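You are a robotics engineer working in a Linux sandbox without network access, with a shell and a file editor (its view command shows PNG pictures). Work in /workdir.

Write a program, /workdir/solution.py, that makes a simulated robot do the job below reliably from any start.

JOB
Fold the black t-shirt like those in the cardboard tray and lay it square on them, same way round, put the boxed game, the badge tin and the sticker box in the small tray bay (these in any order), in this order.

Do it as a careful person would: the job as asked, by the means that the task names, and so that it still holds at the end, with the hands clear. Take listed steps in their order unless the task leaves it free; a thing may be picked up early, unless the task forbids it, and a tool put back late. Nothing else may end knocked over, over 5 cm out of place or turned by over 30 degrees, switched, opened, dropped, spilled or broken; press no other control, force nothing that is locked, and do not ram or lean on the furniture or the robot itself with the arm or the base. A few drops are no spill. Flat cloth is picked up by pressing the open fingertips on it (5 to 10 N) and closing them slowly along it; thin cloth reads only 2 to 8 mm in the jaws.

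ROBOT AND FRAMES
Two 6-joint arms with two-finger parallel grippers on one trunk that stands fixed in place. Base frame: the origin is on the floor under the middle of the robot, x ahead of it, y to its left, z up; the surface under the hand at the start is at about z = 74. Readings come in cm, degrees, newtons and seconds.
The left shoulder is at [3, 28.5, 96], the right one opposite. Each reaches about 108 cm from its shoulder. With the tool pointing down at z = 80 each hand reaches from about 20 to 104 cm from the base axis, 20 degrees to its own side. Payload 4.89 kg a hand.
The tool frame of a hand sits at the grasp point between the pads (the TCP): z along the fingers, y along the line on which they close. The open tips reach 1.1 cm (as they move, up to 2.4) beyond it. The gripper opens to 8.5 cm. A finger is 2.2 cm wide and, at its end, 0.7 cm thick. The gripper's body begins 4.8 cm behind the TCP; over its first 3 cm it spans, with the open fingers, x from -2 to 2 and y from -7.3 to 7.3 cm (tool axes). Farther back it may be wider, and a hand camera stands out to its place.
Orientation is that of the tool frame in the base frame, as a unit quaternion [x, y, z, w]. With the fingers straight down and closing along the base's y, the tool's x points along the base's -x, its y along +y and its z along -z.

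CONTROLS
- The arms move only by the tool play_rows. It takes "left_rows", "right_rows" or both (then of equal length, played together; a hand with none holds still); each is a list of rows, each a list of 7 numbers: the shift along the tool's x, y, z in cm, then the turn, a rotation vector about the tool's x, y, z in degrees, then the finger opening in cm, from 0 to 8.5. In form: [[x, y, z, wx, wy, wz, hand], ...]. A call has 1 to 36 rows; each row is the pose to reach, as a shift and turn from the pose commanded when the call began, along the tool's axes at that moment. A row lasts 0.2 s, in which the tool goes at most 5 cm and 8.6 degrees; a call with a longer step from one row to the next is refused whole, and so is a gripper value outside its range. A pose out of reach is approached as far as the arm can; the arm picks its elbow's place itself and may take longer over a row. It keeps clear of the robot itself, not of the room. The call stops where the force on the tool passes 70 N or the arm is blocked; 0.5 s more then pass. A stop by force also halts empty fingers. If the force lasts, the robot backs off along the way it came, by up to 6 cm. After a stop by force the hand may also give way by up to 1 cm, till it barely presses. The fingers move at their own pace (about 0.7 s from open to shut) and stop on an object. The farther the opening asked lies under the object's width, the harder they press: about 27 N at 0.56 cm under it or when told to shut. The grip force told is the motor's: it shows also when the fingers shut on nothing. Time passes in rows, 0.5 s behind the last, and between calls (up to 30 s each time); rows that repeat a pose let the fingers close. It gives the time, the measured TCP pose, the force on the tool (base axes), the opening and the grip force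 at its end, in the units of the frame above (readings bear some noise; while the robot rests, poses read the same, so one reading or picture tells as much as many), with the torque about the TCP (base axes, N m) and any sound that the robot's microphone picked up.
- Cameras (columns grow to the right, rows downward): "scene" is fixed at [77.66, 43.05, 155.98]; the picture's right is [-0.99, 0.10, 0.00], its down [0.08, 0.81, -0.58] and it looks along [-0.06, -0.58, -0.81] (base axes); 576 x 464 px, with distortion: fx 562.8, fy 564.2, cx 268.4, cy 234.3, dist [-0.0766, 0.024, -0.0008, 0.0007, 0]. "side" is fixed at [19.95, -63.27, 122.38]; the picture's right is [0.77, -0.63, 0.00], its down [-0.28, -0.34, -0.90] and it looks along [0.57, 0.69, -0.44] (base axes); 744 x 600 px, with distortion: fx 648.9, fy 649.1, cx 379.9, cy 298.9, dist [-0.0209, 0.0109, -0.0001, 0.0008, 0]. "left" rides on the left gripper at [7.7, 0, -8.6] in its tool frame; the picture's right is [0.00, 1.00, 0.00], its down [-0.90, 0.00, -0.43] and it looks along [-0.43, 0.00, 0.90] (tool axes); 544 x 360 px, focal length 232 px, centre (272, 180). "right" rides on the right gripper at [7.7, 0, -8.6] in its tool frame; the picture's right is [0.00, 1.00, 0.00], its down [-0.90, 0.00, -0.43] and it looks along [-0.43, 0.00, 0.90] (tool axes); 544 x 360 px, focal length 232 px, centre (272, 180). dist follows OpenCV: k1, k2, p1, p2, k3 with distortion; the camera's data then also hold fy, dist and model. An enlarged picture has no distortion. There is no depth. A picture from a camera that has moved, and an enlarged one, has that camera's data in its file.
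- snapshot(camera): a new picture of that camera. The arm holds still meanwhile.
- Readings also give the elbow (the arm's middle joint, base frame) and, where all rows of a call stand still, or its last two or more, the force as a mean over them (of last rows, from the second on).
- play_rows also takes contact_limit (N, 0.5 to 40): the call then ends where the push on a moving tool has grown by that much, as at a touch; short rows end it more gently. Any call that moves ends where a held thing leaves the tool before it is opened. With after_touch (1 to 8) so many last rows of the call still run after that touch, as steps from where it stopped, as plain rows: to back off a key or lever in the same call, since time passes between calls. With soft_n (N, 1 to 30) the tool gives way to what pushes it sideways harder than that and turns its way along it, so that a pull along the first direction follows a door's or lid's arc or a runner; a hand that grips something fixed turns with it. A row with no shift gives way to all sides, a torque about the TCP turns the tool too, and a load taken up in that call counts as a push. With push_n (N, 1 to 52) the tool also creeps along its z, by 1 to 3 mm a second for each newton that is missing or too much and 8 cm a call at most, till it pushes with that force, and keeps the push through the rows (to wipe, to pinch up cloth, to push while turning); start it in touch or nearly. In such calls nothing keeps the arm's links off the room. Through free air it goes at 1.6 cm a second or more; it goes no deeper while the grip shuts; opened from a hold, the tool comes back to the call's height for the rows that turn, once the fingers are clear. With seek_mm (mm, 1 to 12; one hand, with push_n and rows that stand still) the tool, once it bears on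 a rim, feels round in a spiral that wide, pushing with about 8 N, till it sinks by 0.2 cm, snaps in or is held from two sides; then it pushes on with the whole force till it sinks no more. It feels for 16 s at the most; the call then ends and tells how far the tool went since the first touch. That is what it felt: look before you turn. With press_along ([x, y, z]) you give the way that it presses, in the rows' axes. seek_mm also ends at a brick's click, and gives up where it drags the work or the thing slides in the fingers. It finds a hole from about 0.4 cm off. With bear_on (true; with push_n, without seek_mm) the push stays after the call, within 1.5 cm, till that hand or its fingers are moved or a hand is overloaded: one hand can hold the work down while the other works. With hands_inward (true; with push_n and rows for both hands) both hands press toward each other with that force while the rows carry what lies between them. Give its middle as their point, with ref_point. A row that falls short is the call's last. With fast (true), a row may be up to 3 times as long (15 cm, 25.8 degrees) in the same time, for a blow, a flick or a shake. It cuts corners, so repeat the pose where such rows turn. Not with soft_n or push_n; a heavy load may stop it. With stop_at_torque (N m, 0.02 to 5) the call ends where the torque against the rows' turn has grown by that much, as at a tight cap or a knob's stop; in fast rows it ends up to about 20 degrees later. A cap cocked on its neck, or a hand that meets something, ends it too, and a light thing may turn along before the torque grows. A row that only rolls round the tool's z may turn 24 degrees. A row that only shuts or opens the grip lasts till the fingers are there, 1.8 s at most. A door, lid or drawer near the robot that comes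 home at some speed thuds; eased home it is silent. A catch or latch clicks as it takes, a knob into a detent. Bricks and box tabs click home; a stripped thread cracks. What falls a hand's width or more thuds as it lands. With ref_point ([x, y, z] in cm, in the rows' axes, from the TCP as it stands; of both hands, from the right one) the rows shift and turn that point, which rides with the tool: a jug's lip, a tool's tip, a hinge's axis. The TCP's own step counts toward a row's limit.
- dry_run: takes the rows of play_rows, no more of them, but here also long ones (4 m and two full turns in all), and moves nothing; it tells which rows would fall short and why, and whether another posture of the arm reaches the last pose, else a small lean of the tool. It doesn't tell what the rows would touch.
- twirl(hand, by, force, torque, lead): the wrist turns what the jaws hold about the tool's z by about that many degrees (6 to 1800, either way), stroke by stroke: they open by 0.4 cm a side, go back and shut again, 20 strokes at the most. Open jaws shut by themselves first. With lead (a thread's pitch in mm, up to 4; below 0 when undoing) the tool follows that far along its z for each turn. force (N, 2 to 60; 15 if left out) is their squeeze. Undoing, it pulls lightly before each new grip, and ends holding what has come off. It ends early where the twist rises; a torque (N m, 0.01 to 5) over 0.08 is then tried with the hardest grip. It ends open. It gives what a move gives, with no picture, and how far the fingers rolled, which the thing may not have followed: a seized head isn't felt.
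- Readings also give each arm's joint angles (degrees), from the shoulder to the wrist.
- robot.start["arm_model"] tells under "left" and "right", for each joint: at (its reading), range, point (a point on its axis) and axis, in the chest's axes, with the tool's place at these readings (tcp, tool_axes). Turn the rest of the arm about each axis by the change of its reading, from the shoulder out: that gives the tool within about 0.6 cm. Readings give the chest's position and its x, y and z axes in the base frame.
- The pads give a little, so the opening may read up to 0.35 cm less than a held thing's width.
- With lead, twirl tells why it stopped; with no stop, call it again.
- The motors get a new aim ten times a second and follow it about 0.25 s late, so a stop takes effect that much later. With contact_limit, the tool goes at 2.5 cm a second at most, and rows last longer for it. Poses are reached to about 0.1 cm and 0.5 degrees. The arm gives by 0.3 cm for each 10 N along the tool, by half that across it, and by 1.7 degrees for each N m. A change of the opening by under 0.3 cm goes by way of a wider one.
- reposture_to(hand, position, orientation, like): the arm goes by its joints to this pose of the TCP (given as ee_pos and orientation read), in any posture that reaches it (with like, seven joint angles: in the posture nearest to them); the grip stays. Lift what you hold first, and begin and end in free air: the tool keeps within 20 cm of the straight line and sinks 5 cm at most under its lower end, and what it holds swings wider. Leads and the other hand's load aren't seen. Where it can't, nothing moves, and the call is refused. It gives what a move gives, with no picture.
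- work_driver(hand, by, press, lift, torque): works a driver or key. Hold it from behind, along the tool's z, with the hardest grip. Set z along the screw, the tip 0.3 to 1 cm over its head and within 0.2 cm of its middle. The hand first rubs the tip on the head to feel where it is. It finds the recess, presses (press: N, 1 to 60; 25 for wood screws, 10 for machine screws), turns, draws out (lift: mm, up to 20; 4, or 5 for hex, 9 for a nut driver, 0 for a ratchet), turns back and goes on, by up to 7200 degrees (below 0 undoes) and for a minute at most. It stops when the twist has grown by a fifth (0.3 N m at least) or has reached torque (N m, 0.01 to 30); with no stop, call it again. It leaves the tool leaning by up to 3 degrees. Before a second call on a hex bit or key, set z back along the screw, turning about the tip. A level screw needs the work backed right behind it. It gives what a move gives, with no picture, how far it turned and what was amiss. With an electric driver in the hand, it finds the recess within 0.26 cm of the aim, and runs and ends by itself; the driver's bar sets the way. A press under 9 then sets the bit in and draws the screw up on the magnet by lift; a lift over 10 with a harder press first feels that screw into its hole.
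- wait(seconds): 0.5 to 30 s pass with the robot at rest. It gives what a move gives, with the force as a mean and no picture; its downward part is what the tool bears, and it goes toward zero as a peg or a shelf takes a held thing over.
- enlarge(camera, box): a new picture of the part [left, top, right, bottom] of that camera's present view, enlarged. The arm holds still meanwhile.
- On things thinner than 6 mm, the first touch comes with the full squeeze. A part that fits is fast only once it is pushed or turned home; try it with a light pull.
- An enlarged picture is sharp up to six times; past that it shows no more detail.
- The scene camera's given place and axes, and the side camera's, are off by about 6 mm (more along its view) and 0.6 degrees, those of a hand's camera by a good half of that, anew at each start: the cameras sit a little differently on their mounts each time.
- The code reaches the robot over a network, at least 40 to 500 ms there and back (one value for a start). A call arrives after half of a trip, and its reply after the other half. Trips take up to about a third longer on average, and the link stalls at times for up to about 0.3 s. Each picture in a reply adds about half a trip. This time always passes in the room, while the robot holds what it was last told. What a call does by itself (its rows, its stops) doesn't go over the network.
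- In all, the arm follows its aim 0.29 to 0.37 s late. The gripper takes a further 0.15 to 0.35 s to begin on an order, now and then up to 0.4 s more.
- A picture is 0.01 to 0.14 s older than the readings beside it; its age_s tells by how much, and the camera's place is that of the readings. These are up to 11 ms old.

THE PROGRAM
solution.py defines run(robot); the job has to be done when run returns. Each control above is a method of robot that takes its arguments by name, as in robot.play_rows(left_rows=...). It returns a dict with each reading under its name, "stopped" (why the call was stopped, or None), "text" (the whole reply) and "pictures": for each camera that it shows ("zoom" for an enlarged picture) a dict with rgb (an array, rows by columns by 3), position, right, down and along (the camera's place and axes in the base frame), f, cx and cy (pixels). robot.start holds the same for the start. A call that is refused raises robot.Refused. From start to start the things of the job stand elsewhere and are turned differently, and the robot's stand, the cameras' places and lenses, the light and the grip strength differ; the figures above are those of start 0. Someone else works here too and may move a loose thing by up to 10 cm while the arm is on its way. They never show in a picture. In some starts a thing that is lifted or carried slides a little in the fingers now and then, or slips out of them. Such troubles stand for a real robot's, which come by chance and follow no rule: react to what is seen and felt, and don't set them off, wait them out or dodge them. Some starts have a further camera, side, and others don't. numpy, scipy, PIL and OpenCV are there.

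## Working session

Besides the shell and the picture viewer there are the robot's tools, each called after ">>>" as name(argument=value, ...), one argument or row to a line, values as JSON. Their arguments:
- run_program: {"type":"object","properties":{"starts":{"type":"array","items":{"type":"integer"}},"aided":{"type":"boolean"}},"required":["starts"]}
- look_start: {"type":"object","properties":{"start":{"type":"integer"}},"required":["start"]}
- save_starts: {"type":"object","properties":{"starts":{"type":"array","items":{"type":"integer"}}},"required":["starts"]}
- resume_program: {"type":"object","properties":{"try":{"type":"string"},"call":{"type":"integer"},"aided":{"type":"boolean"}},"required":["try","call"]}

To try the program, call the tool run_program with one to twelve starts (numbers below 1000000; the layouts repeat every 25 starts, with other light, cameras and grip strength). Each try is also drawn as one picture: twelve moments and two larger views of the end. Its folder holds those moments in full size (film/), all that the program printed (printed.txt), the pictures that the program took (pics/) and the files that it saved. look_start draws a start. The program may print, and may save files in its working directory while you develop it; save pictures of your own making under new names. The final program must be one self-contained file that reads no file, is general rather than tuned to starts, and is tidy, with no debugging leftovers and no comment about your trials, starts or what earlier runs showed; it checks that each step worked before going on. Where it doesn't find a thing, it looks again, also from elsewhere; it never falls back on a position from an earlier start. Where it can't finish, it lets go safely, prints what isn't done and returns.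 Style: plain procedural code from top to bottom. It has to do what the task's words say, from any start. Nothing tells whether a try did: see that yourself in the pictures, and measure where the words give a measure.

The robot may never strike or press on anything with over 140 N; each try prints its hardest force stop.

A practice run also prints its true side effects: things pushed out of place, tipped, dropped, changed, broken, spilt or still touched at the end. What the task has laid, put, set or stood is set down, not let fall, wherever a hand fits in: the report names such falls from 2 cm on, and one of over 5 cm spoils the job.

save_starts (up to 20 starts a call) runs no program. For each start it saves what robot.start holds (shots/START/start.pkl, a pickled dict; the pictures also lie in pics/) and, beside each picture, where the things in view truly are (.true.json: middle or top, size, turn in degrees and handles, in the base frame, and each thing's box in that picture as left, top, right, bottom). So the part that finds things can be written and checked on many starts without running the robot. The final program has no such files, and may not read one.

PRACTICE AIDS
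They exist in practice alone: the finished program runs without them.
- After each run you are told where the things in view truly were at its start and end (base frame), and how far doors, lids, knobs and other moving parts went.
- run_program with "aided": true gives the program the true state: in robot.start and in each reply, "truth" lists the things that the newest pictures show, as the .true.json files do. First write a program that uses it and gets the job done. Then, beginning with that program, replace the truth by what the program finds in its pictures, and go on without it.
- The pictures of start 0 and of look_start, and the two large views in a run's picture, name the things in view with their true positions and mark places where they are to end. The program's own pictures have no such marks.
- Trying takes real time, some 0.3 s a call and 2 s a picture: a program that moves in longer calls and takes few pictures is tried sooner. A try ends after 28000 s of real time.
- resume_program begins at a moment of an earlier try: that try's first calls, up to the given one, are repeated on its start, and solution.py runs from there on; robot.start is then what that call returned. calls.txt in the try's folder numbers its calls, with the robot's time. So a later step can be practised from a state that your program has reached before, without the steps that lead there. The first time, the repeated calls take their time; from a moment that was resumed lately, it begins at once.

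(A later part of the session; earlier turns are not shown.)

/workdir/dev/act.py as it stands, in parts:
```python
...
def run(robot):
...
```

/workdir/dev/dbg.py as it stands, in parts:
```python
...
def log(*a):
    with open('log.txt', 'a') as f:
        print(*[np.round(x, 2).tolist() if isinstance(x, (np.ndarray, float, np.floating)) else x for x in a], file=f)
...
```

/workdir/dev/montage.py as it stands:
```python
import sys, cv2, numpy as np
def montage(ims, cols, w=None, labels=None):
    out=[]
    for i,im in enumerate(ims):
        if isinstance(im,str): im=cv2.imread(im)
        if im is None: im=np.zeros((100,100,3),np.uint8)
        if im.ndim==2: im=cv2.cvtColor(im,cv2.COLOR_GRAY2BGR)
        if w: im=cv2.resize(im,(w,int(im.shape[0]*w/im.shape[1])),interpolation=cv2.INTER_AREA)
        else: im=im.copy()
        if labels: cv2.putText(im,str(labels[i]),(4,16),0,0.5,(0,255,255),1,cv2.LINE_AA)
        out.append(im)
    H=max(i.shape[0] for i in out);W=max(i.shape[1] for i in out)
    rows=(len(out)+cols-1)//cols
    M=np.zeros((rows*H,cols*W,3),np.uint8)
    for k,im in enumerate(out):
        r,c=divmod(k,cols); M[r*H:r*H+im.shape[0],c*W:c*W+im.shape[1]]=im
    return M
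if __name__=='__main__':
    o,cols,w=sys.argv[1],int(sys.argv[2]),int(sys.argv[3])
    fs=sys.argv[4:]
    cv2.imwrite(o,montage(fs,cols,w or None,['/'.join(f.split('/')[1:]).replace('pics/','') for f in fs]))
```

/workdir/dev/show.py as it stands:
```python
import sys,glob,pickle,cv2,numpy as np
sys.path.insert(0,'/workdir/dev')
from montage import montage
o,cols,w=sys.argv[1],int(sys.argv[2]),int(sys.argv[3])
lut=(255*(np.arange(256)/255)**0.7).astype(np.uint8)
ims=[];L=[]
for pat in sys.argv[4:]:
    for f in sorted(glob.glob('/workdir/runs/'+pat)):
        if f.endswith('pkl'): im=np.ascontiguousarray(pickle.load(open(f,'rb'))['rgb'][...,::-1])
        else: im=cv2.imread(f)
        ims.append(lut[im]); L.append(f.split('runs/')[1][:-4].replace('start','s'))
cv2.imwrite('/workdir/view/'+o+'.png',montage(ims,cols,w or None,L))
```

>>> run_program(
  starts=[104,108,123,114,115,116,107,118,100,102],
  aided=true,
)

```text
start 104: the program ran to its end; ended at 246 s after 102 calls; force stops 0; side effects: none; picture: runs/009_start104/film.png
truly, at the start (base frame, cm): black t-shirt middle [53.8, -15.6, 77.2], its own corners (two of the hem, then the upper outer ends) [[45.9, -16.1, 74.1], [53.1, -15.1, 74.1], [58.7, -25.4, 74.1], [48.3, -7.9, 74.1]], the middle of its top edge [62.2, -17.7, 74.5], 20% lying open; boxed game middle [87.3, 2.8, 77.7], turned -90.0 degrees; small tray bay top [74.4, 20.6, 74.4], turned -87.0 degrees; badge tin middle [86.3, 29.7, 75.3], turned 148.0 degrees; sticker box middle [77.9, -1.4, 75.5], turned -21.0 degrees; air blower middle [50.0, 39.5, 79.1], turned -90.0 degrees; folded black t-shirt middle [53.1, 19.1, 77.5], turned -86.0 degrees; swab tube middle [43.0, 39.5, 77.8], turned -90.0 degrees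; contact fluid bottle middle [50.0, 47.0, 77.5], turned -90.0 degrees; folded black t-shirt middle [54.4, 19.8, 75.4], turned -89.0 degrees; stall tray middle [59.4, 19.9, 75.4], turned -87.0 degrees; care caddy middle [67.6, 47.0, 75.5], turned -90.0 degrees; contact eraser middle [43.0, 47.0, 76.3], turned -90.0 degrees; screen spray bottle middle [50.0, 54.5, 79.0], turned -90.0 degrees; green nozzle cap middle [39.7, 43.3, 74.9], turned 90.0 degrees; blue cap middle [36.5, 39.5, 75.4], turned 90.0 degrees
truly, at the end (base frame, cm): black t-shirt middle [51.8, 19.6, 79.9], its own corners (two of the hem, then the upper outer ends) [[59.1, 27.7, 80.4], [59.4, 8.5, 77.4], [56.7, 18.2, 80.0], [56.7, 23.4, 79.7]], the middle of its top edge [63.1, 20.8, 78.7], 29% lying open; boxed game middle [87.3, 2.8, 77.7], turned -90.0 degrees; small tray bay top [74.4, 20.6, 74.4], turned -87.0 degrees; badge tin middle [86.3, 29.7, 75.3], turned 148.0 degrees; sticker box middle [77.9, -1.4, 75.5], turned -21.0 degrees
Not done: the t-shirt is not on the others and the small things are not in the bay: the tray was not found

start 108: the program ran to its end; ended at 155 s after 68 calls; force stops 0; side effects: none; picture: runs/009_start108/film.png
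truly, at the start (base frame, cm): black t-shirt middle [43.8, -25.6, 77.2], its own corners (two of the hem, then the upper outer ends) [[35.9, -26.1, 74.1], [43.1, -25.1, 74.1], [48.7, -35.4, 74.1], [38.3, -17.9, 74.1]], the middle of its top edge [52.2, -27.7, 74.5], 20% lying open; boxed game middle [75.5, 3.6, 77.7], turned -136.0 degrees; small tray bay top [58.4, 5.6, 74.4], turned -91.0 degrees; badge tin middle [77.6, 24.2, 75.3], turned 77.0 degrees; sticker box middle [69.2, 19.5, 75.5], turned 72.0 degrees; care caddy middle [57.6, 37.0, 75.5], turned -90.0 degrees; air blower middle [40.0, 29.5, 79.1], turned -90.0 degrees; contact fluid bottle middle [40.0, 37.0, 77.5], turned -90.0 degrees; swab tube middle [33.0, 29.5, 77.8], turned -90.0 degrees; screen spray bottle middle [40.0, 44.5, 79.0], turned -90.0 degrees; contact eraser middle [33.0, 37.0, 76.3], turned -90.0 degrees; stall tray middle [43.4, 5.8, 75.4], turned -91.0 degrees; folded black t-shirt middle [37.1, 5.4, 77.5], turned -89.0 degrees; key brush middle [33.0, 44.5, 77.8], turned -90.0 degrees; folded black t-shirt middle [38.1, 5.7, 75.4], turned -92.0 degrees; blue cap middle [26.5, 29.5, 75.4], turned 90.0 degrees
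truly, at the end (base frame, cm): black t-shirt middle [37.1, 5.5, 79.7], its own corners (two of the hem, then the upper outer ends) [[46.9, 16.3, 77.8], [44.3, -7.0, 78.8], [37.1, 3.3, 80.2], [38.6, 8.5, 79.7]], the middle of its top edge [48.5, 6.8, 78.6], 32% lying open; boxed game middle [75.5, 3.6, 77.7], turned -136.0 degrees; small tray bay top [58.4, 5.6, 74.4], turned -91.0 degrees; badge tin middle [77.6, 24.2, 75.3], turned 77.0 degrees; sticker box middle [69.2, 19.5, 75.5], turned 72.0 degrees
Not done: the t-shirt is not on the others and the small things are not in the bay: the tray was not found

start 123: the program ran to its end; ended at 170 s after 72 calls; force stops 0; side effects: none; picture: runs/009_start123/film.png
truly, at the start (base frame, cm): black t-shirt middle [48.2, -37.4, 77.2], its own corners (two of the hem, then the upper outer ends) [[56.1, -36.9, 74.1], [48.9, -37.9, 74.1], [43.3, -27.6, 74.1], [53.7, -45.1, 74.1]], the middle of its top edge [39.8, -35.3, 74.5], 20% lying open; boxed game middle [78.2, 13.1, 77.7], turned -176.0 degrees; small tray bay top [64.7, -1.3, 74.4], turned -88.0 degrees; badge tin middle [76.9, -9.4, 75.3], turned -40.0 degrees; sticker box middle [73.1, -23.5, 75.5], turned 11.0 degrees; care caddy middle [62.6, 27.0, 75.5], turned -90.0 degrees; contact fluid bottle middle [45.0, 27.0, 77.5], turned -90.0 degrees; air blower middle [45.0, 19.5, 79.1], turned -90.0 degrees; screen spray bottle middle [45.0, 34.5, 79.0], turned -90.0 degrees; swab tube middle [38.0, 19.5, 77.8], turned -90.0 degrees; contact eraser middle [38.0, 27.0, 76.3], turned -90.0 degrees; key brush middle [38.0, 34.5, 77.8], turned -90.0 degrees; green nozzle cap middle [34.7, 23.3, 74.9], turned 90.0 degrees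; stall tray middle [49.7, -1.9, 75.4], turned -88.0 degrees; folded black t-shirt middle [43.4, -2.7, 77.5], turned -86.0 degrees; blue cap middle [31.5, 19.5, 75.4], turned 90.0 degrees
truly, at the end (base frame, cm): black t-shirt middle [43.5, -3.0, 79.7], its own corners (two of the hem, then the upper outer ends) [[50.3, 8.9, 78.4], [48.8, -11.6, 80.0], [48.2, -2.8, 80.0], [46.3, -6.3, 79.8]], the middle of its top edge [55.4, -0.6, 78.1], 33% lying open; boxed game middle [78.2, 13.1, 77.7], turned -176.0 degrees; small tray bay top [64.7, -1.3, 74.4], turned -88.0 degrees; badge tin middle [76.9, -9.4, 75.3], turned -40.0 degrees; sticker box middle [73.1, -23.5, 75.5], turned 11.0 degrees
Not done: the t-shirt is not on the others and the small things are not in the bay: the tray was not found

start 114: the program ran to its end; ended at 266 s after 117 calls; force stops 0; side effects: none; picture: runs/009_start114/film.png
truly, at the start (base frame, cm): black t-shirt middle [43.2, -27.4, 77.2], its own corners (two of the hem, then the upper outer ends) [[51.1, -26.9, 74.1], [43.9, -27.9, 74.1], [38.3, -17.6, 74.1], [48.7, -35.1, 74.1]], the middle of its top edge [34.8, -25.3, 74.5], 20% lying open; boxed game middle [69.4, -10.8, 77.7], turned -36.0 degrees; small tray bay top [59.8, 10.1, 74.4], turned -88.0 degrees; badge tin middle [77.2, 17.0, 75.3], turned -84.0 degrees; sticker box middle [72.8, 6.4, 75.5], turned 120.0 degrees; care caddy middle [57.6, 37.0, 75.5], turned -90.0 degrees; air blower middle [40.0, 29.5, 79.1], turned -90.0 degrees; contact fluid bottle middle [40.0, 37.0, 77.5], turned -90.0 degrees; screen spray bottle middle [40.0, 44.5, 79.0], turned -90.0 degrees; folded black t-shirt middle [38.5, 8.9, 77.5], turned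 -87.0 degrees; stall tray middle [44.8, 9.6, 75.4], turned -88.0 degrees; swab tube middle [33.0, 29.5, 77.8], turned -90.0 degrees; folded black t-shirt middle [39.7, 9.5, 75.4], turned -89.0 degrees; care kit leaflet middle [93.9, 27.0, 87.3], turned -90.0 degrees; contact eraser middle [33.0, 37.0, 76.3], turned -90.0 degrees; grey washing tub middle [87.5, -21.4, 78.2], turned -96.0 degrees
truly, at the end (base frame, cm): black t-shirt middle [37.6, 8.6, 80.1], its own corners (two of the hem, then the upper outer ends) [[44.5, 15.2, 79.7], [43.7, 1.5, 80.2], [42.5, 7.4, 80.4], [43.2, 9.6, 79.7]], the middle of its top edge [49.5, 8.0, 78.7], 29% lying open; boxed game middle [60.3, 2.9, 78.1], turned -87.0 degrees; small tray bay top [59.8, 10.1, 74.4], turned -88.0 degrees; badge tin middle [60.1, 10.2, 75.7], turned -171.0 degrees; sticker box middle [59.7, 17.7, 75.9], turned -177.0 degrees; stall tray middle [44.8, 9.6, 75.4], turned -88.0 degrees; folded black t-shirt middle [38.5, 8.9, 77.5], turned -87.0 degrees; folded black t-shirt middle [39.7, 9.5, 75.4], turned -89.0 degrees; care kit leaflet middle [93.9, 27.0, 87.3], turned -90.0 degrees

start 115: the program ran to its end; ended at 178 s after 70 calls; force stops 0; side effects: none; picture: runs/009_start115/film.png
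truly, at the start (base frame, cm): black t-shirt middle [43.8, -35.6, 77.2], its own corners (two of the hem, then the upper outer ends) [[35.9, -36.1, 74.1], [43.1, -35.1, 74.1], [48.7, -45.4, 74.1], [38.3, -27.9, 74.1]], the middle of its top edge [52.2, -37.7, 74.5], 20% lying open; boxed game middle [77.6, 15.4, 77.7], turned 170.0 degrees; small tray bay top [59.4, -6.2, 74.4], turned -91.0 degrees; badge tin middle [78.5, 3.2, 75.3], turned 44.0 degrees; sticker box middle [73.8, -16.9, 75.5], turned 29.0 degrees; care caddy middle [57.6, 27.0, 75.5], turned -90.0 degrees; care kit leaflet middle [93.9, 17.0, 87.3], turned -90.0 degrees; air blower middle [40.0, 19.5, 79.1], turned -90.0 degrees; contact fluid bottle middle [40.0, 27.0, 77.5], turned -90.0 degrees; screen spray bottle middle [40.0, 34.5, 79.0], turned -90.0 degrees; swab tube middle [33.0, 19.5, 77.8], turned -90.0 degrees; contact eraser middle [33.0, 27.0, 76.3], turned -90.0 degrees; key brush middle [33.0, 34.5, 77.8], turned -90.0 degrees; stall tray middle [44.4, -5.9, 75.4], turned -91.0 degrees; green nozzle cap middle [29.7, 23.3, 74.9], turned 90.0 degrees
truly, at the end (base frame, cm): black t-shirt middle [40.1, -6.6, 79.7], its own corners (two of the hem, then the upper outer ends) [[45.8, 3.3, 76.2], [44.3, -15.9, 76.0], [46.0, -5.6, 79.6], [49.0, -1.5, 79.0]], the middle of its top edge [50.2, -8.1, 77.0], 32% lying open; boxed game middle [77.6, 15.4, 77.7], turned 170.0 degrees; small tray bay top [59.4, -6.2, 74.4], turned -91.0 degrees; badge tin middle [78.5, 3.2, 75.3], turned 44.0 degrees; sticker box middle [73.8, -16.9, 75.5], turned 29.0 degrees
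Not done: the t-shirt is not on the others and the small things are not in the bay: the tray was not found

start 116: the program ran to its end; ended at 170 s after 75 calls; force stops 0; side effects: none; picture: runs/009_start116/film.png
truly, at the start (base frame, cm): black t-shirt middle [48.8, -25.6, 77.2], its own corners (two of the hem, then the upper outer ends) [[40.9, -26.1, 74.1], [48.1, -25.1, 74.1], [53.7, -35.4, 74.1], [43.3, -17.9, 74.1]], the middle of its top edge [57.2, -27.7, 74.5], 20% lying open; boxed game middle [79.4, -0.4, 77.7], turned 44.0 degrees; small tray bay top [66.3, 10.2, 74.4], turned -79.0 degrees; badge tin middle [82.1, 25.2, 75.3], turned 168.0 degrees; sticker box middle [82.1, 12.7, 75.5], turned -162.0 degrees; care caddy middle [62.6, 37.0, 75.5], turned -90.0 degrees; air blower middle [45.0, 29.5, 79.1], turned -90.0 degrees; contact fluid bottle middle [45.0, 37.0, 77.5], turned -90.0 degrees; screen spray bottle middle [45.0, 44.5, 79.0], turned -90.0 degrees; swab tube middle [38.0, 29.5, 77.8], turned -90.0 degrees; contact eraser middle [38.0, 37.0, 76.3], turned -90.0 degrees; key brush middle [38.0, 44.5, 77.8], turned -90.0 degrees; stall tray middle [51.5, 7.4, 75.4], turned -79.0 degrees; care kit leaflet middle [98.9, 27.0, 87.3], turned -90.0 degrees; green nozzle cap middle [34.7, 33.3, 74.9], turned 90.0 degrees; folded black t-shirt middle [45.4, 5.7, 77.5], turned -78.0 degrees
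truly, at the end (base frame, cm): black t-shirt middle [44.9, 5.5, 79.8], its own corners (two of the hem, then the upper outer ends) [[50.4, 14.7, 79.5], [55.5, -3.6, 76.6], [49.1, 3.4, 80.7], [47.9, 10.0, 80.0]], the middle of its top edge [55.5, 9.5, 78.7], 32% lying open; boxed game middle [79.4, -0.4, 77.7], turned 44.0 degrees; small tray bay top [66.3, 10.2, 74.4], turned -79.0 degrees; badge tin middle [82.1, 25.2, 75.3], turned 168.0 degrees; sticker box middle [82.1, 12.7, 75.5], turned -162.0 degrees
Not done: the t-shirt is not on the others and the small things are not in the bay: the tray was not found

start 107: the program ran to its end; ended at 220 s after 88 calls; force stops 0; side effects: none; picture: runs/009_start107/film.png
truly, at the start (base frame, cm): black t-shirt middle [48.2, -37.4, 77.2], its own corners (two of the hem, then the upper outer ends) [[56.1, -36.9, 74.1], [48.9, -37.9, 74.1], [43.3, -27.6, 74.1], [53.7, -45.1, 74.1]], the middle of its top edge [39.8, -35.3, 74.5], 20% lying open; boxed game middle [84.3, -5.6, 77.7], turned 85.0 degrees; small tray bay top [65.4, -7.1, 74.4], turned -100.0 degrees; badge tin middle [82.4, 12.7, 75.3], turned 168.0 degrees; sticker box middle [78.1, -13.8, 75.5], turned -145.0 degrees; air blower middle [45.0, 19.5, 79.1], turned -90.0 degrees; contact fluid bottle middle [45.0, 27.0, 77.5], turned -90.0 degrees; care caddy middle [62.6, 27.0, 75.5], turned -90.0 degrees; screen spray bottle middle [45.0, 34.5, 79.0], turned -90.0 degrees; swab tube middle [38.0, 19.5, 77.8], turned -90.0 degrees; contact eraser middle [38.0, 27.0, 76.3], turned -90.0 degrees; key brush middle [38.0, 34.5, 77.8], turned -90.0 degrees; green nozzle cap middle [34.7, 23.3, 74.9], turned 90.0 degrees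; blue cap middle [31.5, 19.5, 75.4], turned 90.0 degrees; purple cap middle [31.5, 27.0, 74.8], turned 90.0 degrees; folded black t-shirt middle [44.3, -3.9, 77.5], turned -99.0 degrees
truly, at the end (base frame, cm): black t-shirt middle [51.8, -46.7, 74.8], its own corners (two of the hem, then the upper outer ends) [[41.7, -45.8, 75.4], [29.8, -53.2, 74.2], [43.9, -30.5, 74.8], [71.9, -59.0, 75.3]], the middle of its top edge [66.5, -35.6, 74.3], 67% lying open; boxed game middle [66.4, 0.0, 78.1], turned 170.0 degrees; small tray bay top [65.4, -7.1, 74.4], turned -100.0 degrees; badge tin middle [64.0, -14.4, 75.7], turned -133.0 degrees; sticker box middle [65.2, -7.0, 75.9], turned -100.0 degrees; air blower middle [45.0, 19.5, 79.1], turned -90.0 degrees; contact fluid bottle middle [45.0, 27.0, 77.5], turned -90.0 degrees; swab tube middle [38.0, 19.5, 77.8], turned -90.0 degrees; screen spray bottle middle [45.0, 34.5, 79.0], turned -90.0 degrees; contact eraser middle [38.0, 27.0, 76.3], turned -90.0 degrees; care caddy middle [62.6, 27.0, 75.5], turned -90.0 degrees; key brush middle [38.0, 34.5, 77.8], turned -90.0 degrees; green nozzle cap middle [34.7, 23.3, 74.9], turned 90.0 degrees; blue cap middle [31.5, 19.5, 75.4], turned 90.0 degrees; purple cap middle [31.5, 27.0, 74.8], turned 90.0 degrees; stall tray middle [50.6, -4.5, 75.4], turned -100.0 degrees

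start 118: the program ran to its end; ended at 212 s after 100 calls; force stops 0; side effects: none; picture: runs/009_start118/film.png
truly, at the start (base frame, cm): black t-shirt middle [43.8, -25.6, 77.2], its own corners (two of the hem, then the upper outer ends) [[35.9, -26.1, 74.1], [43.1, -25.1, 74.1], [48.7, -35.4, 74.1], [38.3, -17.9, 74.1]], the middle of its top edge [52.2, -27.7, 74.5], 20% lying open; boxed game middle [78.3, 19.7, 77.7], turned -165.0 degrees; small tray bay top [63.3, 3.6, 74.4], turned -92.0 degrees; badge tin middle [78.8, 10.7, 75.3], turned 32.0 degrees; sticker box middle [74.5, -3.9, 75.5], turned -66.0 degrees; care caddy middle [57.6, 37.0, 75.5], turned -90.0 degrees; air blower middle [40.0, 29.5, 79.1], turned -90.0 degrees; contact fluid bottle middle [40.0, 37.0, 77.5], turned -90.0 degrees; swab tube middle [33.0, 29.5, 77.8], turned -90.0 degrees; screen spray bottle middle [40.0, 44.5, 79.0], turned -90.0 degrees; stall tray middle [48.3, 4.2, 75.4], turned -92.0 degrees; folded black t-shirt middle [42.0, 4.0, 77.5], turned -91.0 degrees; folded black t-shirt middle [43.0, 4.2, 75.4], turned -94.0 degrees; contact eraser middle [33.0, 37.0, 76.3], turned -90.0 degrees; care kit leaflet middle [93.9, 27.0, 87.3], turned -90.0 degrees; grey washing tub middle [92.4, -11.3, 78.2], turned -91.0 degrees
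truly, at the end (base frame, cm): black t-shirt middle [45.3, -30.5, 74.7], its own corners (two of the hem, then the upper outer ends) [[68.2, -17.9, 74.2], [63.1, -35.6, 76.7], [35.2, -28.6, 76.7], [36.7, -18.6, 75.1]], the middle of its top edge [25.9, -33.7, 74.2], 70% lying open; boxed game middle [63.6, 11.5, 78.1], turned 88.0 degrees; small tray bay top [63.3, 3.6, 74.4], turned -92.0 degrees; badge tin middle [63.3, 3.6, 75.7], turned -58.0 degrees; sticker box middle [63.1, -3.7, 75.9], turned -1.0 degrees; stall tray middle [48.3, 4.2, 75.4], turned -92.0 degrees; folded black t-shirt middle [42.0, 4.0, 77.5], turned -91.0 degrees; folded black t-shirt middle [43.0, 4.2, 75.4], turned -94.0 degrees

start 100: the program ran to its end; ended at 278 s after 96 calls; force stops 0; side effects: none; picture: runs/009_start100/film.png
truly, at the start (base frame, cm): black t-shirt middle [48.8, -30.6, 77.2], its own corners (two of the hem, then the upper outer ends) [[40.9, -31.1, 74.1], [48.1, -30.1, 74.1], [53.7, -40.4, 74.1], [43.3, -22.9, 74.1]], the middle of its top edge [57.2, -32.7, 74.5], 20% lying open; boxed game middle [85.4, 2.3, 77.7], turned 88.0 degrees; small tray bay top [65.3, -0.1, 74.4], turned -88.0 degrees; badge tin middle [78.1, 2.7, 75.3], turned 51.0 degrees; sticker box middle [77.3, 14.5, 75.5], turned 102.0 degrees; care caddy middle [62.6, 32.0, 75.5], turned -90.0 degrees; air blower middle [45.0, 24.5, 79.1], turned -90.0 degrees; contact fluid bottle middle [45.0, 32.0, 77.5], turned -90.0 degrees; screen spray bottle middle [45.0, 39.5, 79.0], turned -90.0 degrees; swab tube middle [38.0, 24.5, 77.8], turned -90.0 degrees; key brush middle [38.0, 39.5, 77.8], turned -90.0 degrees; green nozzle cap middle [34.7, 28.3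, 74.9], turned 90.0 degrees; blue cap middle [31.5, 24.5, 75.4], turned 90.0 degrees; purple cap middle [31.5, 32.0, 74.8], turned 90.0 degrees; stall tray middle [50.3, -0.6, 75.4], turned -88.0 degrees; folded black t-shirt middle [44.0, -1.3, 77.5], turned -87.0 degrees
truly, at the end (base frame, cm): black t-shirt middle [49.9, -44.2, 75.3], its own corners (two of the hem, then the upper outer ends) [[52.0, -33.6, 76.2], [75.3, -52.5, 75.6], [52.9, -29.9, 74.8], [37.4, -41.3, 74.4]], the middle of its top edge [34.6, -46.6, 75.2], 38% lying open; boxed game middle [65.4, -6.3, 78.1], turned 3.0 degrees; small tray bay top [65.3, -0.1, 74.4], turned -88.0 degrees; badge tin middle [65.2, -0.2, 75.7], turned -17.0 degrees; sticker box middle [64.9, 7.0, 75.9], turned -88.0 degrees; air blower middle [45.0, 24.5, 79.1], turned -90.0 degrees; contact fluid bottle middle [45.0, 32.0, 77.5], turned -90.0 degrees; swab tube middle [38.0, 24.5, 77.8], turned -90.0 degrees; screen spray bottle middle [45.0, 39.5, 79.0], turned -90.0 degrees; key brush middle [38.0, 39.5, 77.8], turned -90.0 degrees; care caddy middle [62.6, 32.0, 75.5], turned -90.0 degrees; green nozzle cap middle [34.7, 28.3, 74.9], turned 90.0 degrees; blue cap middle [31.5, 24.5, 75.4], turned 90.0 degrees; purple cap middle [31.5, 32.0, 74.8], turned 90.0 degrees; stall tray middle [50.3, -0.6, 75.4], turned -88.0 degrees; folded black t-shirt middle [44.0, -1.3, 77.5], turned -87.0 degrees

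start 102: the program ran to its end; ended at 79 s after 38 calls; force stops 0; side effects: none; picture: runs/009_start102/film.png
truly, at the start (base frame, cm): black t-shirt middle [43.2, -32.4, 77.2], its own corners (two of the hem, then the upper outer ends) [[51.1, -31.9, 74.1], [43.9, -32.9, 74.1], [38.3, -22.6, 74.1], [48.7, -40.1, 74.1]], the middle of its top edge [34.8, -30.3, 74.5], 20% lying open; boxed game middle [71.5, -13.6, 77.7], turned -75.0 degrees; small tray bay top [60.4, 5.2, 74.4], turned -85.0 degrees; badge tin middle [75.5, 7.6, 75.3], turned -64.0 degrees; sticker box middle [75.9, -0.4, 75.5], turned 46.0 degrees; care caddy middle [57.6, 32.0, 75.5], turned -90.0 degrees; air blower middle [40.0, 24.5, 79.1], turned -90.0 degrees; stall tray middle [45.5, 4.0, 75.4], turned -85.0 degrees; folded black t-shirt middle [39.2, 3.1, 77.5], turned -84.0 degrees; contact fluid bottle middle [40.0, 32.0, 77.5], turned -90.0 degrees; folded black t-shirt middle [40.4, 3.9, 75.4], turned -87.0 degrees; swab tube middle [33.0, 24.5, 77.8], turned -90.0 degrees; screen spray bottle middle [40.0, 39.5, 79.0], turned -90.0 degrees; contact eraser middle [33.0, 32.0, 76.3], turned -90.0 degrees; care kit leaflet middle [93.9, 22.0, 87.3], turned -90.0 degrees; key brush middle [33.0, 39.5, 77.8], turned -90.0 degrees
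truly, at the end (base frame, cm): black t-shirt middle [50.3, -45.7, 75.1], its own corners (two of the hem, then the upper outer ends) [[63.8, -26.5, 75.1], [38.8, -31.4, 74.2], [30.3, -56.3, 75.6], [70.8, -56.1, 75.4]], the middle of its top edge [49.9, -45.3, 74.5], 62% lying open; boxed game middle [71.5, -13.6, 77.7], turned -75.0 degrees; small tray bay top [60.4, 5.2, 74.4], turned -85.0 degrees; badge tin middle [75.5, 7.6, 75.3], turned -64.0 degrees; sticker box middle [75.9, -0.4, 75.5], turned 46.0 degrees; black thumb nut middle [61.3, -72.0, 79.2], turned -90.0 degrees; burnt video chip middle [81.0, -63.8, 74.5], turned -90.0 degrees; tin shield middle [56.5, -78.2, 77.7], turned -90.0 degrees; new memory chip middle [71.8, -74.5, 75.3], turned -90.0 degrees; burnt memory chip middle [84.2, -63.8, 74.5], turned -90.0 degrees; chip pad middle [74.0, -74.5, 74.4], turned -90.0 degrees; new video chip middle [76.2, -74.5, 75.3], turned -90.0 degrees; black thumb nut middle [61.3, -84.4, 79.2], turned -90.0 degrees; black thumb nut middle [51.7, -84.4, 79.2], turned -90.0 degrees; yellow cloth middle [94.9, -52.1, 75.7], its own corners [[83.5, -47.2, 74.9], [88.0, -52.5, 74.1], [100.4, -61.5, 74.1], [99.1, -47.6, 75.3]], 29% lying open; folded black t-shirt middle [39.2, 3.1, 77.5], turned -84.0 degrees
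Not done: the t-shirt is not on the others and the small things are not in the bay: the tray was not found
```

```bash
cd /workdir; cat > dev/l.sh <<'E'
#!/bin/bash
# l.sh run pattern [width]
for d in /workdir/runs/$1_start*; do echo "== ${d##*start}"; grep -E "$2" $d/log.txt | sed 's/real=[0-9]* //; s/np.float64//g; s/; the commanded pose.*//' | cut -c1-${3:-200}; done
E
chmod +x dev/l.sh; dev/l.sh 009 "^VAR|TROUBLE|^packet|^end|^tray|out of reach|left the tool" 260 | awk '/^VAR/{printf "%s=%s ",$2,$3; next}{print}'
python3 - <<'E'
import glob,re,subprocess
a=[]
for s in (104,108,123,114,115,116):
    f=glob.glob(f'/workdir/runs/009_start{s}/d*_hang_scene.png')[0]; k=int(re.search(r'/d(\d+)_',f).group(1))
    fs=sorted(glob.glob(f'/workdir/runs/009_start{s}/d*pkl')); n=lambda x:int(re.search(r'/d(\d+)_',x).group(1))
    a+=[[x for x in fs if n(x)<k][-1],f,[x for x in fs if n(x)>k][0]]
subprocess.run(['python3','dev/show.py','e9','3','600']+[x.split('runs/')[1] for x in a[:9]])
subprocess.run(['python3','dev/show.py','e9b','3','600']+[x.split('runs/')[1] for x in a[9:]])
E
```

```text
== 100
tray [50.21, -1.07, 2.18] 0.09 TRUE [50.3, -0.6, 75.4] -88.0
[go_to] t=150.3 n=11 l:[37.9, -29.4, 19.7] e23.1 F[0.4, -1.0, 0.6] w3.95 g0.1 r:[65.8, -47.8, 27.1] e15.5 F[0.0, 0.0, 0.8] w4.01 g0.2 left hand out of reach, approached as far as the arm can: row 9 (row 9: the arm would meet the other arm; short by 6.6 cm and 
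[pinch] t=151.5 n=10 l:[37.7, -30.1, 19.2] e28.4 F[0.3, -0.8, 0.4] w3.95 g0.2 r:[66.1, -47.9, 26.4] e26.6 F[0.4, 0.5, -0.2] w4.01 g0.0 left hand out of reach, approached as far as the arm can: row 1 (row 1: the arm would meet the other arm; short by 2.1 cm and
TROUBLE the hands did not get down to the cloth
tray [50.23, -1.03, 2.21] 0.09 TRUE [50.3, -0.6, 75.4] -88.0
== 102
tray [45.34, 4.36, 4.42] 0.12 TRUE [45.5, 4.0, 75.4] -85.0
[pinch] t=52.0 n=11 l:[38.4, -36.9, 11.9] e21.3 F[-0.5, 0.0, 0.2] w4.01 g0.0 r:[60.0, -50.8, 17.8] e17.8 F[0.1, -1.9, -0.1] w4.01 g0.0 left hand out of reach, approached as far as the arm can: row 4 (row 4: the arm would meet the other arm; short by 0.5 cm and
TROUBLE the hands did not get down to the cloth
[go_to] t=53.2 n=9 l:[38.0, -36.8, 12.7] e68.2 F[0.0, -0.8, -0.3] w4.01 g0.0 r:[60.0, -50.8, 17.8] e25.3 F[0.0, -0.1, 0.4] w4.01 g0.0 left hand out of reach, approached as far as the arm can: row 1 (row 1: the arm would meet the other arm; short by 1.5 cm and 
[go_to] t=55.1 n=9 l:[37.6, -36.8, 13.7] e68.2 F[0.8, 0.1, -0.1] w8.52 g0.0 r:[60.0, -50.8, 18.9] e48.0 F[0.3, -1.2, -0.7] w8.53 g0.1 left hand out of reach, approached as far as the arm can: row 1 (row 1: the arm would meet the other arm; short by 1.4 cm and 
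[go_to] t=56.9 n=10 l:[37.6, -36.8, 13.7] e10.0 F[-0.2, 0.6, -0.1] w8.52 g0.0 r:[60.0, -50.8, 18.9] e10.6 F[-1.1, 0.2, -0.2] w8.53 g0.1 left hand out of reach, approached as far as the arm can: row 1 (row 1: the arm would meet the other arm; short by 0.3 cm an
[pinch] t=58.8 n=20 l:[38.5, -36.8, 12.1] e14.4 F[-0.2, -0.5, -0.5] w4.02 g0.1 r:[60.0, -50.8, 17.8] e19.5 F[-0.4, 0.2, 0.3] w4.05 g0.1 right hand out of reach, approached as far as the arm can: row 1 (row 1: the arm would meet the other arm; short by 1.0 cm a
TROUBLE the hands did not get down to the cloth
[pinch] t=68.7 n=11 l:[38.4, -37.1, 12.3] e21.4 F[0.1, 0.5, 0.5] w3.98 g0.1 r:[60.2, -51.1, 17.0] e17.0 F[-0.2, 0.6, -0.7] w4.01 g0.1 left hand out of reach, approached as far as the arm can: row 4 (row 4: the arm would meet the other arm; short by 0.9 cm and 
TROUBLE the hands did not get down to the cloth
[go_to] t=69.9 n=9 l:[38.4, -37.1, 12.4] e68.5 F[0.1, -0.4, -0.5] w3.98 g0.0 r:[60.1, -51.0, 17.0] e26.1 F[1.5, -0.5, 0.1] w4.01 g0.0 left hand out of reach, approached as far as the arm can: row 1 (row 1: the arm would meet the other arm; short by 1.8 cm and 
[go_to] t=71.8 n=8 l:[37.9, -37.1, 13.4] e56.9 F[-0.1, -0.1, 0.5] w8.53 g0.1 r:[60.2, -51.1, 18.1] e26.1 F[0.0, 0.3, 0.6] w8.51 g0.0 left hand out of reach, approached as far as the arm can: row 1 (row 1: the arm would meet the other arm; short by 1.6 cm and 0
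[go_to] t=73.5 n=9 l:[37.9, -37.1, 13.4] e66.2 F[-0.6, -0.1, 0.0] w8.53 g0.0 r:[60.2, -51.1, 18.1] e26.1 F[0.1, -0.7, 0.1] w8.51 g0.0 left hand out of reach, approached as far as the arm can: row 1 (row 1: the arm would meet the other arm; short by 0.6 cm and 
[go_to] t=75.2 n=7 l:[37.9, -37.1, 13.4] e51.0 F[0.0, -0.1, 0.2] w8.53 g0.1 r:[60.2, -51.1, 18.1] e26.1 F[-0.1, 0.5, -0.4] w8.51 g0.1 left hand out of reach, approached as far as the arm can: row 1 (row 1: the arm would meet the other arm; short by 0.6 cm and 
[go_to] t=76.9 n=8 l:[37.9, -37.1, 13.4] e61.8 F[-1.0, 0.0, -0.1] w8.53 g0.1 r:[60.2, -51.1, 18.1] e26.1 F[0.5, -0.3, 0.0] w8.51 g0.0 left hand out of reach, approached as far as the arm can: row 1 (row 1: the arm would meet the other arm; short by 0.7 cm and 
[go_to] t=78.6 n=3 l:[37.9, -37.1, 13.4] e11.6 F[-0.6, -0.6, 0.0] w8.53 g0.0 r:[60.2, -51.1, 18.1] e6.9 F[1.1, 0.2, 0.2] w8.51 g0.1 left hand out of reach, approached as far as the arm can: row 1 (row 1: the arm would meet the other arm; short by 0.6 cm and 0.
== 104
tray [59.09, 19.99, 2.63] 0.15 TRUE [59.4, 19.9, 75.4] -87.0
5=1.5 6=2.7 packet [43.73, -27.51, -0.25] 21.62 18.25 377.38
7=8 8=0 9=1.5 end [52.25, 19.11, 4.72] [52.64, 18.52, -2.14] 22.9 20.72
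== 107
tray [50.48, -4.29, 350.19] 0.11 
[go_to] t=84.4 n=12 l:[66.1, -31.1, 16.6] e10.8 F[0.4, -0.4, 0.9] w3.97 g0.0 r:[31.8, -52.5, 18.2] e4.5 F[0.4, 0.3, 0.4] w3.99 g0.1 left hand out of reach, approached as far as the arm can: row 11 (row 11: joint 3 at its end (1 is at the shoulder); short by 4.
[pinch] t=85.8 n=7 l:[66.2, -31.5, 15.8] e18.0 F[-0.3, -0.5, -0.7] w3.97 g0.1 r:[31.7, -52.7, 15.9] e14.9 F[0.3, 1.0, 0.1] w3.99 g0.1 left hand out of reach, approached as far as the arm can: row 1 (row 1: joint 3 at its end (1 is at the shoulder); short by 1.
TROUBLE the hands did not get down to the cloth
[go_to] t=94.4 n=10 l:[36.8, -29.8, 21.0] e26.0 F[-0.6, 0.0, 0.7] w4.03 g0.1 r:[63.6, -54.4, 28.4] e17.1 F[1.0, 0.6, -0.9] w4.08 g0.0 left hand out of reach, approached as far as the arm can: row 8 (row 8: the arm would meet the other arm; short by 8.0 cm and 
[pinch] t=95.4 n=11 l:[36.8, -29.8, 21.1] e32.1 F[-0.2, 0.3, -0.3] w4.03 g0.0 r:[63.6, -54.4, 28.4] e28.9 F[0.4, 0.5, -0.4] w4.08 g0.1 left hand out of reach, approached as far as the arm can: row 1 (row 1: the arm would meet the other arm; short by 2.1 cm and
TROUBLE the hands did not get down to the cloth
[go_to] t=103.4 n=10 l:[36.6, -29.5, 20.4] e25.5 F[-0.1, -0.1, -0.8] w4.03 g0.1 r:[63.9, -54.4, 28.2] e16.8 F[-0.4, 0.0, -0.3] w4.03 g0.0 left hand out of reach, approached as far as the arm can: row 8 (row 8: the arm would meet the other arm; short by 7.5 cm 
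[pinch] t=104.4 n=11 l:[36.6, -29.6, 20.5] e31.5 F[0.0, 0.0, -0.1] w4.03 g0.1 r:[63.9, -54.3, 28.2] e28.6 F[-0.3, -0.3, 0.6] w4.03 g0.2 left hand out of reach, approached as far as the arm can: row 1 (row 1: the arm would meet the other arm; short by 2.0 cm an
TROUBLE the hands did not get down to the cloth
tray [50.47, -4.31, 350.2] 0.11 TRUE [50.6, -4.5, 75.4] -100.0
== 108
tray [43.16, 5.91, 359.22] 0.09 TRUE [43.4, 5.8, 75.4] -91.0
5=1.5 6=2.7 packet [30.85, -37.13, 3.94] 20.92 21.45 433.62
7=0 8=20 9=1.5 end [36.22, 5.45, 0.35] [37.32, 5.27, -1.84] 22.82 22.08
== 114
tray [44.94, 9.43, 2.03] 0.28 TRUE [44.8, 9.6, 75.4] -88.0
5=2.5 6=2.7 packet [33.35, -36.4, 0.34] 21.86 18.45 387.5
7=8 8=20 9=1.5 end [37.77, 9.18, 3.48] [38.43, 8.55, 3.87] 22.36 19.75
tray [44.95, 9.51, 2.1] 0.31 TRUE [44.8, 9.6, 75.4] -88.0
== 115
tray [43.66, -5.31, 358.8] 0.11 TRUE [44.4, -5.9, 75.4] -91.0
5=1.5 6=2.0 packet [34.35, -41.01, 5.85] 21.32 18.3 379.25
7=0 8=0 9=1.5 end [37.85, -5.84, 0.13] [38.19, -6.18, 5.84] 24.02 22.65
== 116
tray [51.63, 7.63, 10.87] 0.44 TRUE [51.5, 7.4, 75.4] -79.0
5=2.5 6=2.7 packet [39.38, -37.84, 10.47] 21.8 19.65 405.94
7=0 8=20 9=0.5 end [44.73, 5.67, 11.89] [45.98, 5.45, 12.26] 21.92 21.72
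== 118
tray [48.28, 4.1, 357.86] 0.18 TRUE [48.3, 4.2, 75.4] -92.0
TROUBLE a side would not stay folded
[pinch] t=102.9 n=4 l:[55.2, -41.9, 8.1] e7.1 F[0.0, 0.2, -0.7] w3.96 g0.0 r:[26.7, -41.0, 10.0] e9.0 F[0.6, -0.7, -0.2] w4.0 g0.2 right hand out of reach, approached as far as the arm can: row 1 (row 1: the arm would meet the robot's body; short by 2.2 cm and
TROUBLE the hands did not get down to the cloth
[pinch] t=112.3 n=4 l:[55.4, -42.1, 7.5] e6.5 F[0.1, 0.0, 0.3] w3.99 g0.0 r:[26.6, -41.3, 10.1] e9.1 F[0.7, -0.5, 0.1] w4.0 g0.1 right hand out of reach, approached as far as the arm can: row 1 (row 1: the arm would meet the robot's body; short by 2.2 cm and 0
TROUBLE the hands did not get down to the cloth
tray [48.32, 4.08, 357.88] 0.18 TRUE [48.3, 4.2, 75.4] -92.0
== 123
tray [50.27, -1.96, 2.25] 0.1 TRUE [49.7, -1.9, 75.4] -88.0
5=2.5 6=2.0 packet [36.63, -42.64, 8.31] 21.62 20.42 422.44
7=8 8=20 9=1.5 end [43.07, -2.74, 3.33] [44.59, -2.92, 8.54] 23.3 22.46
```

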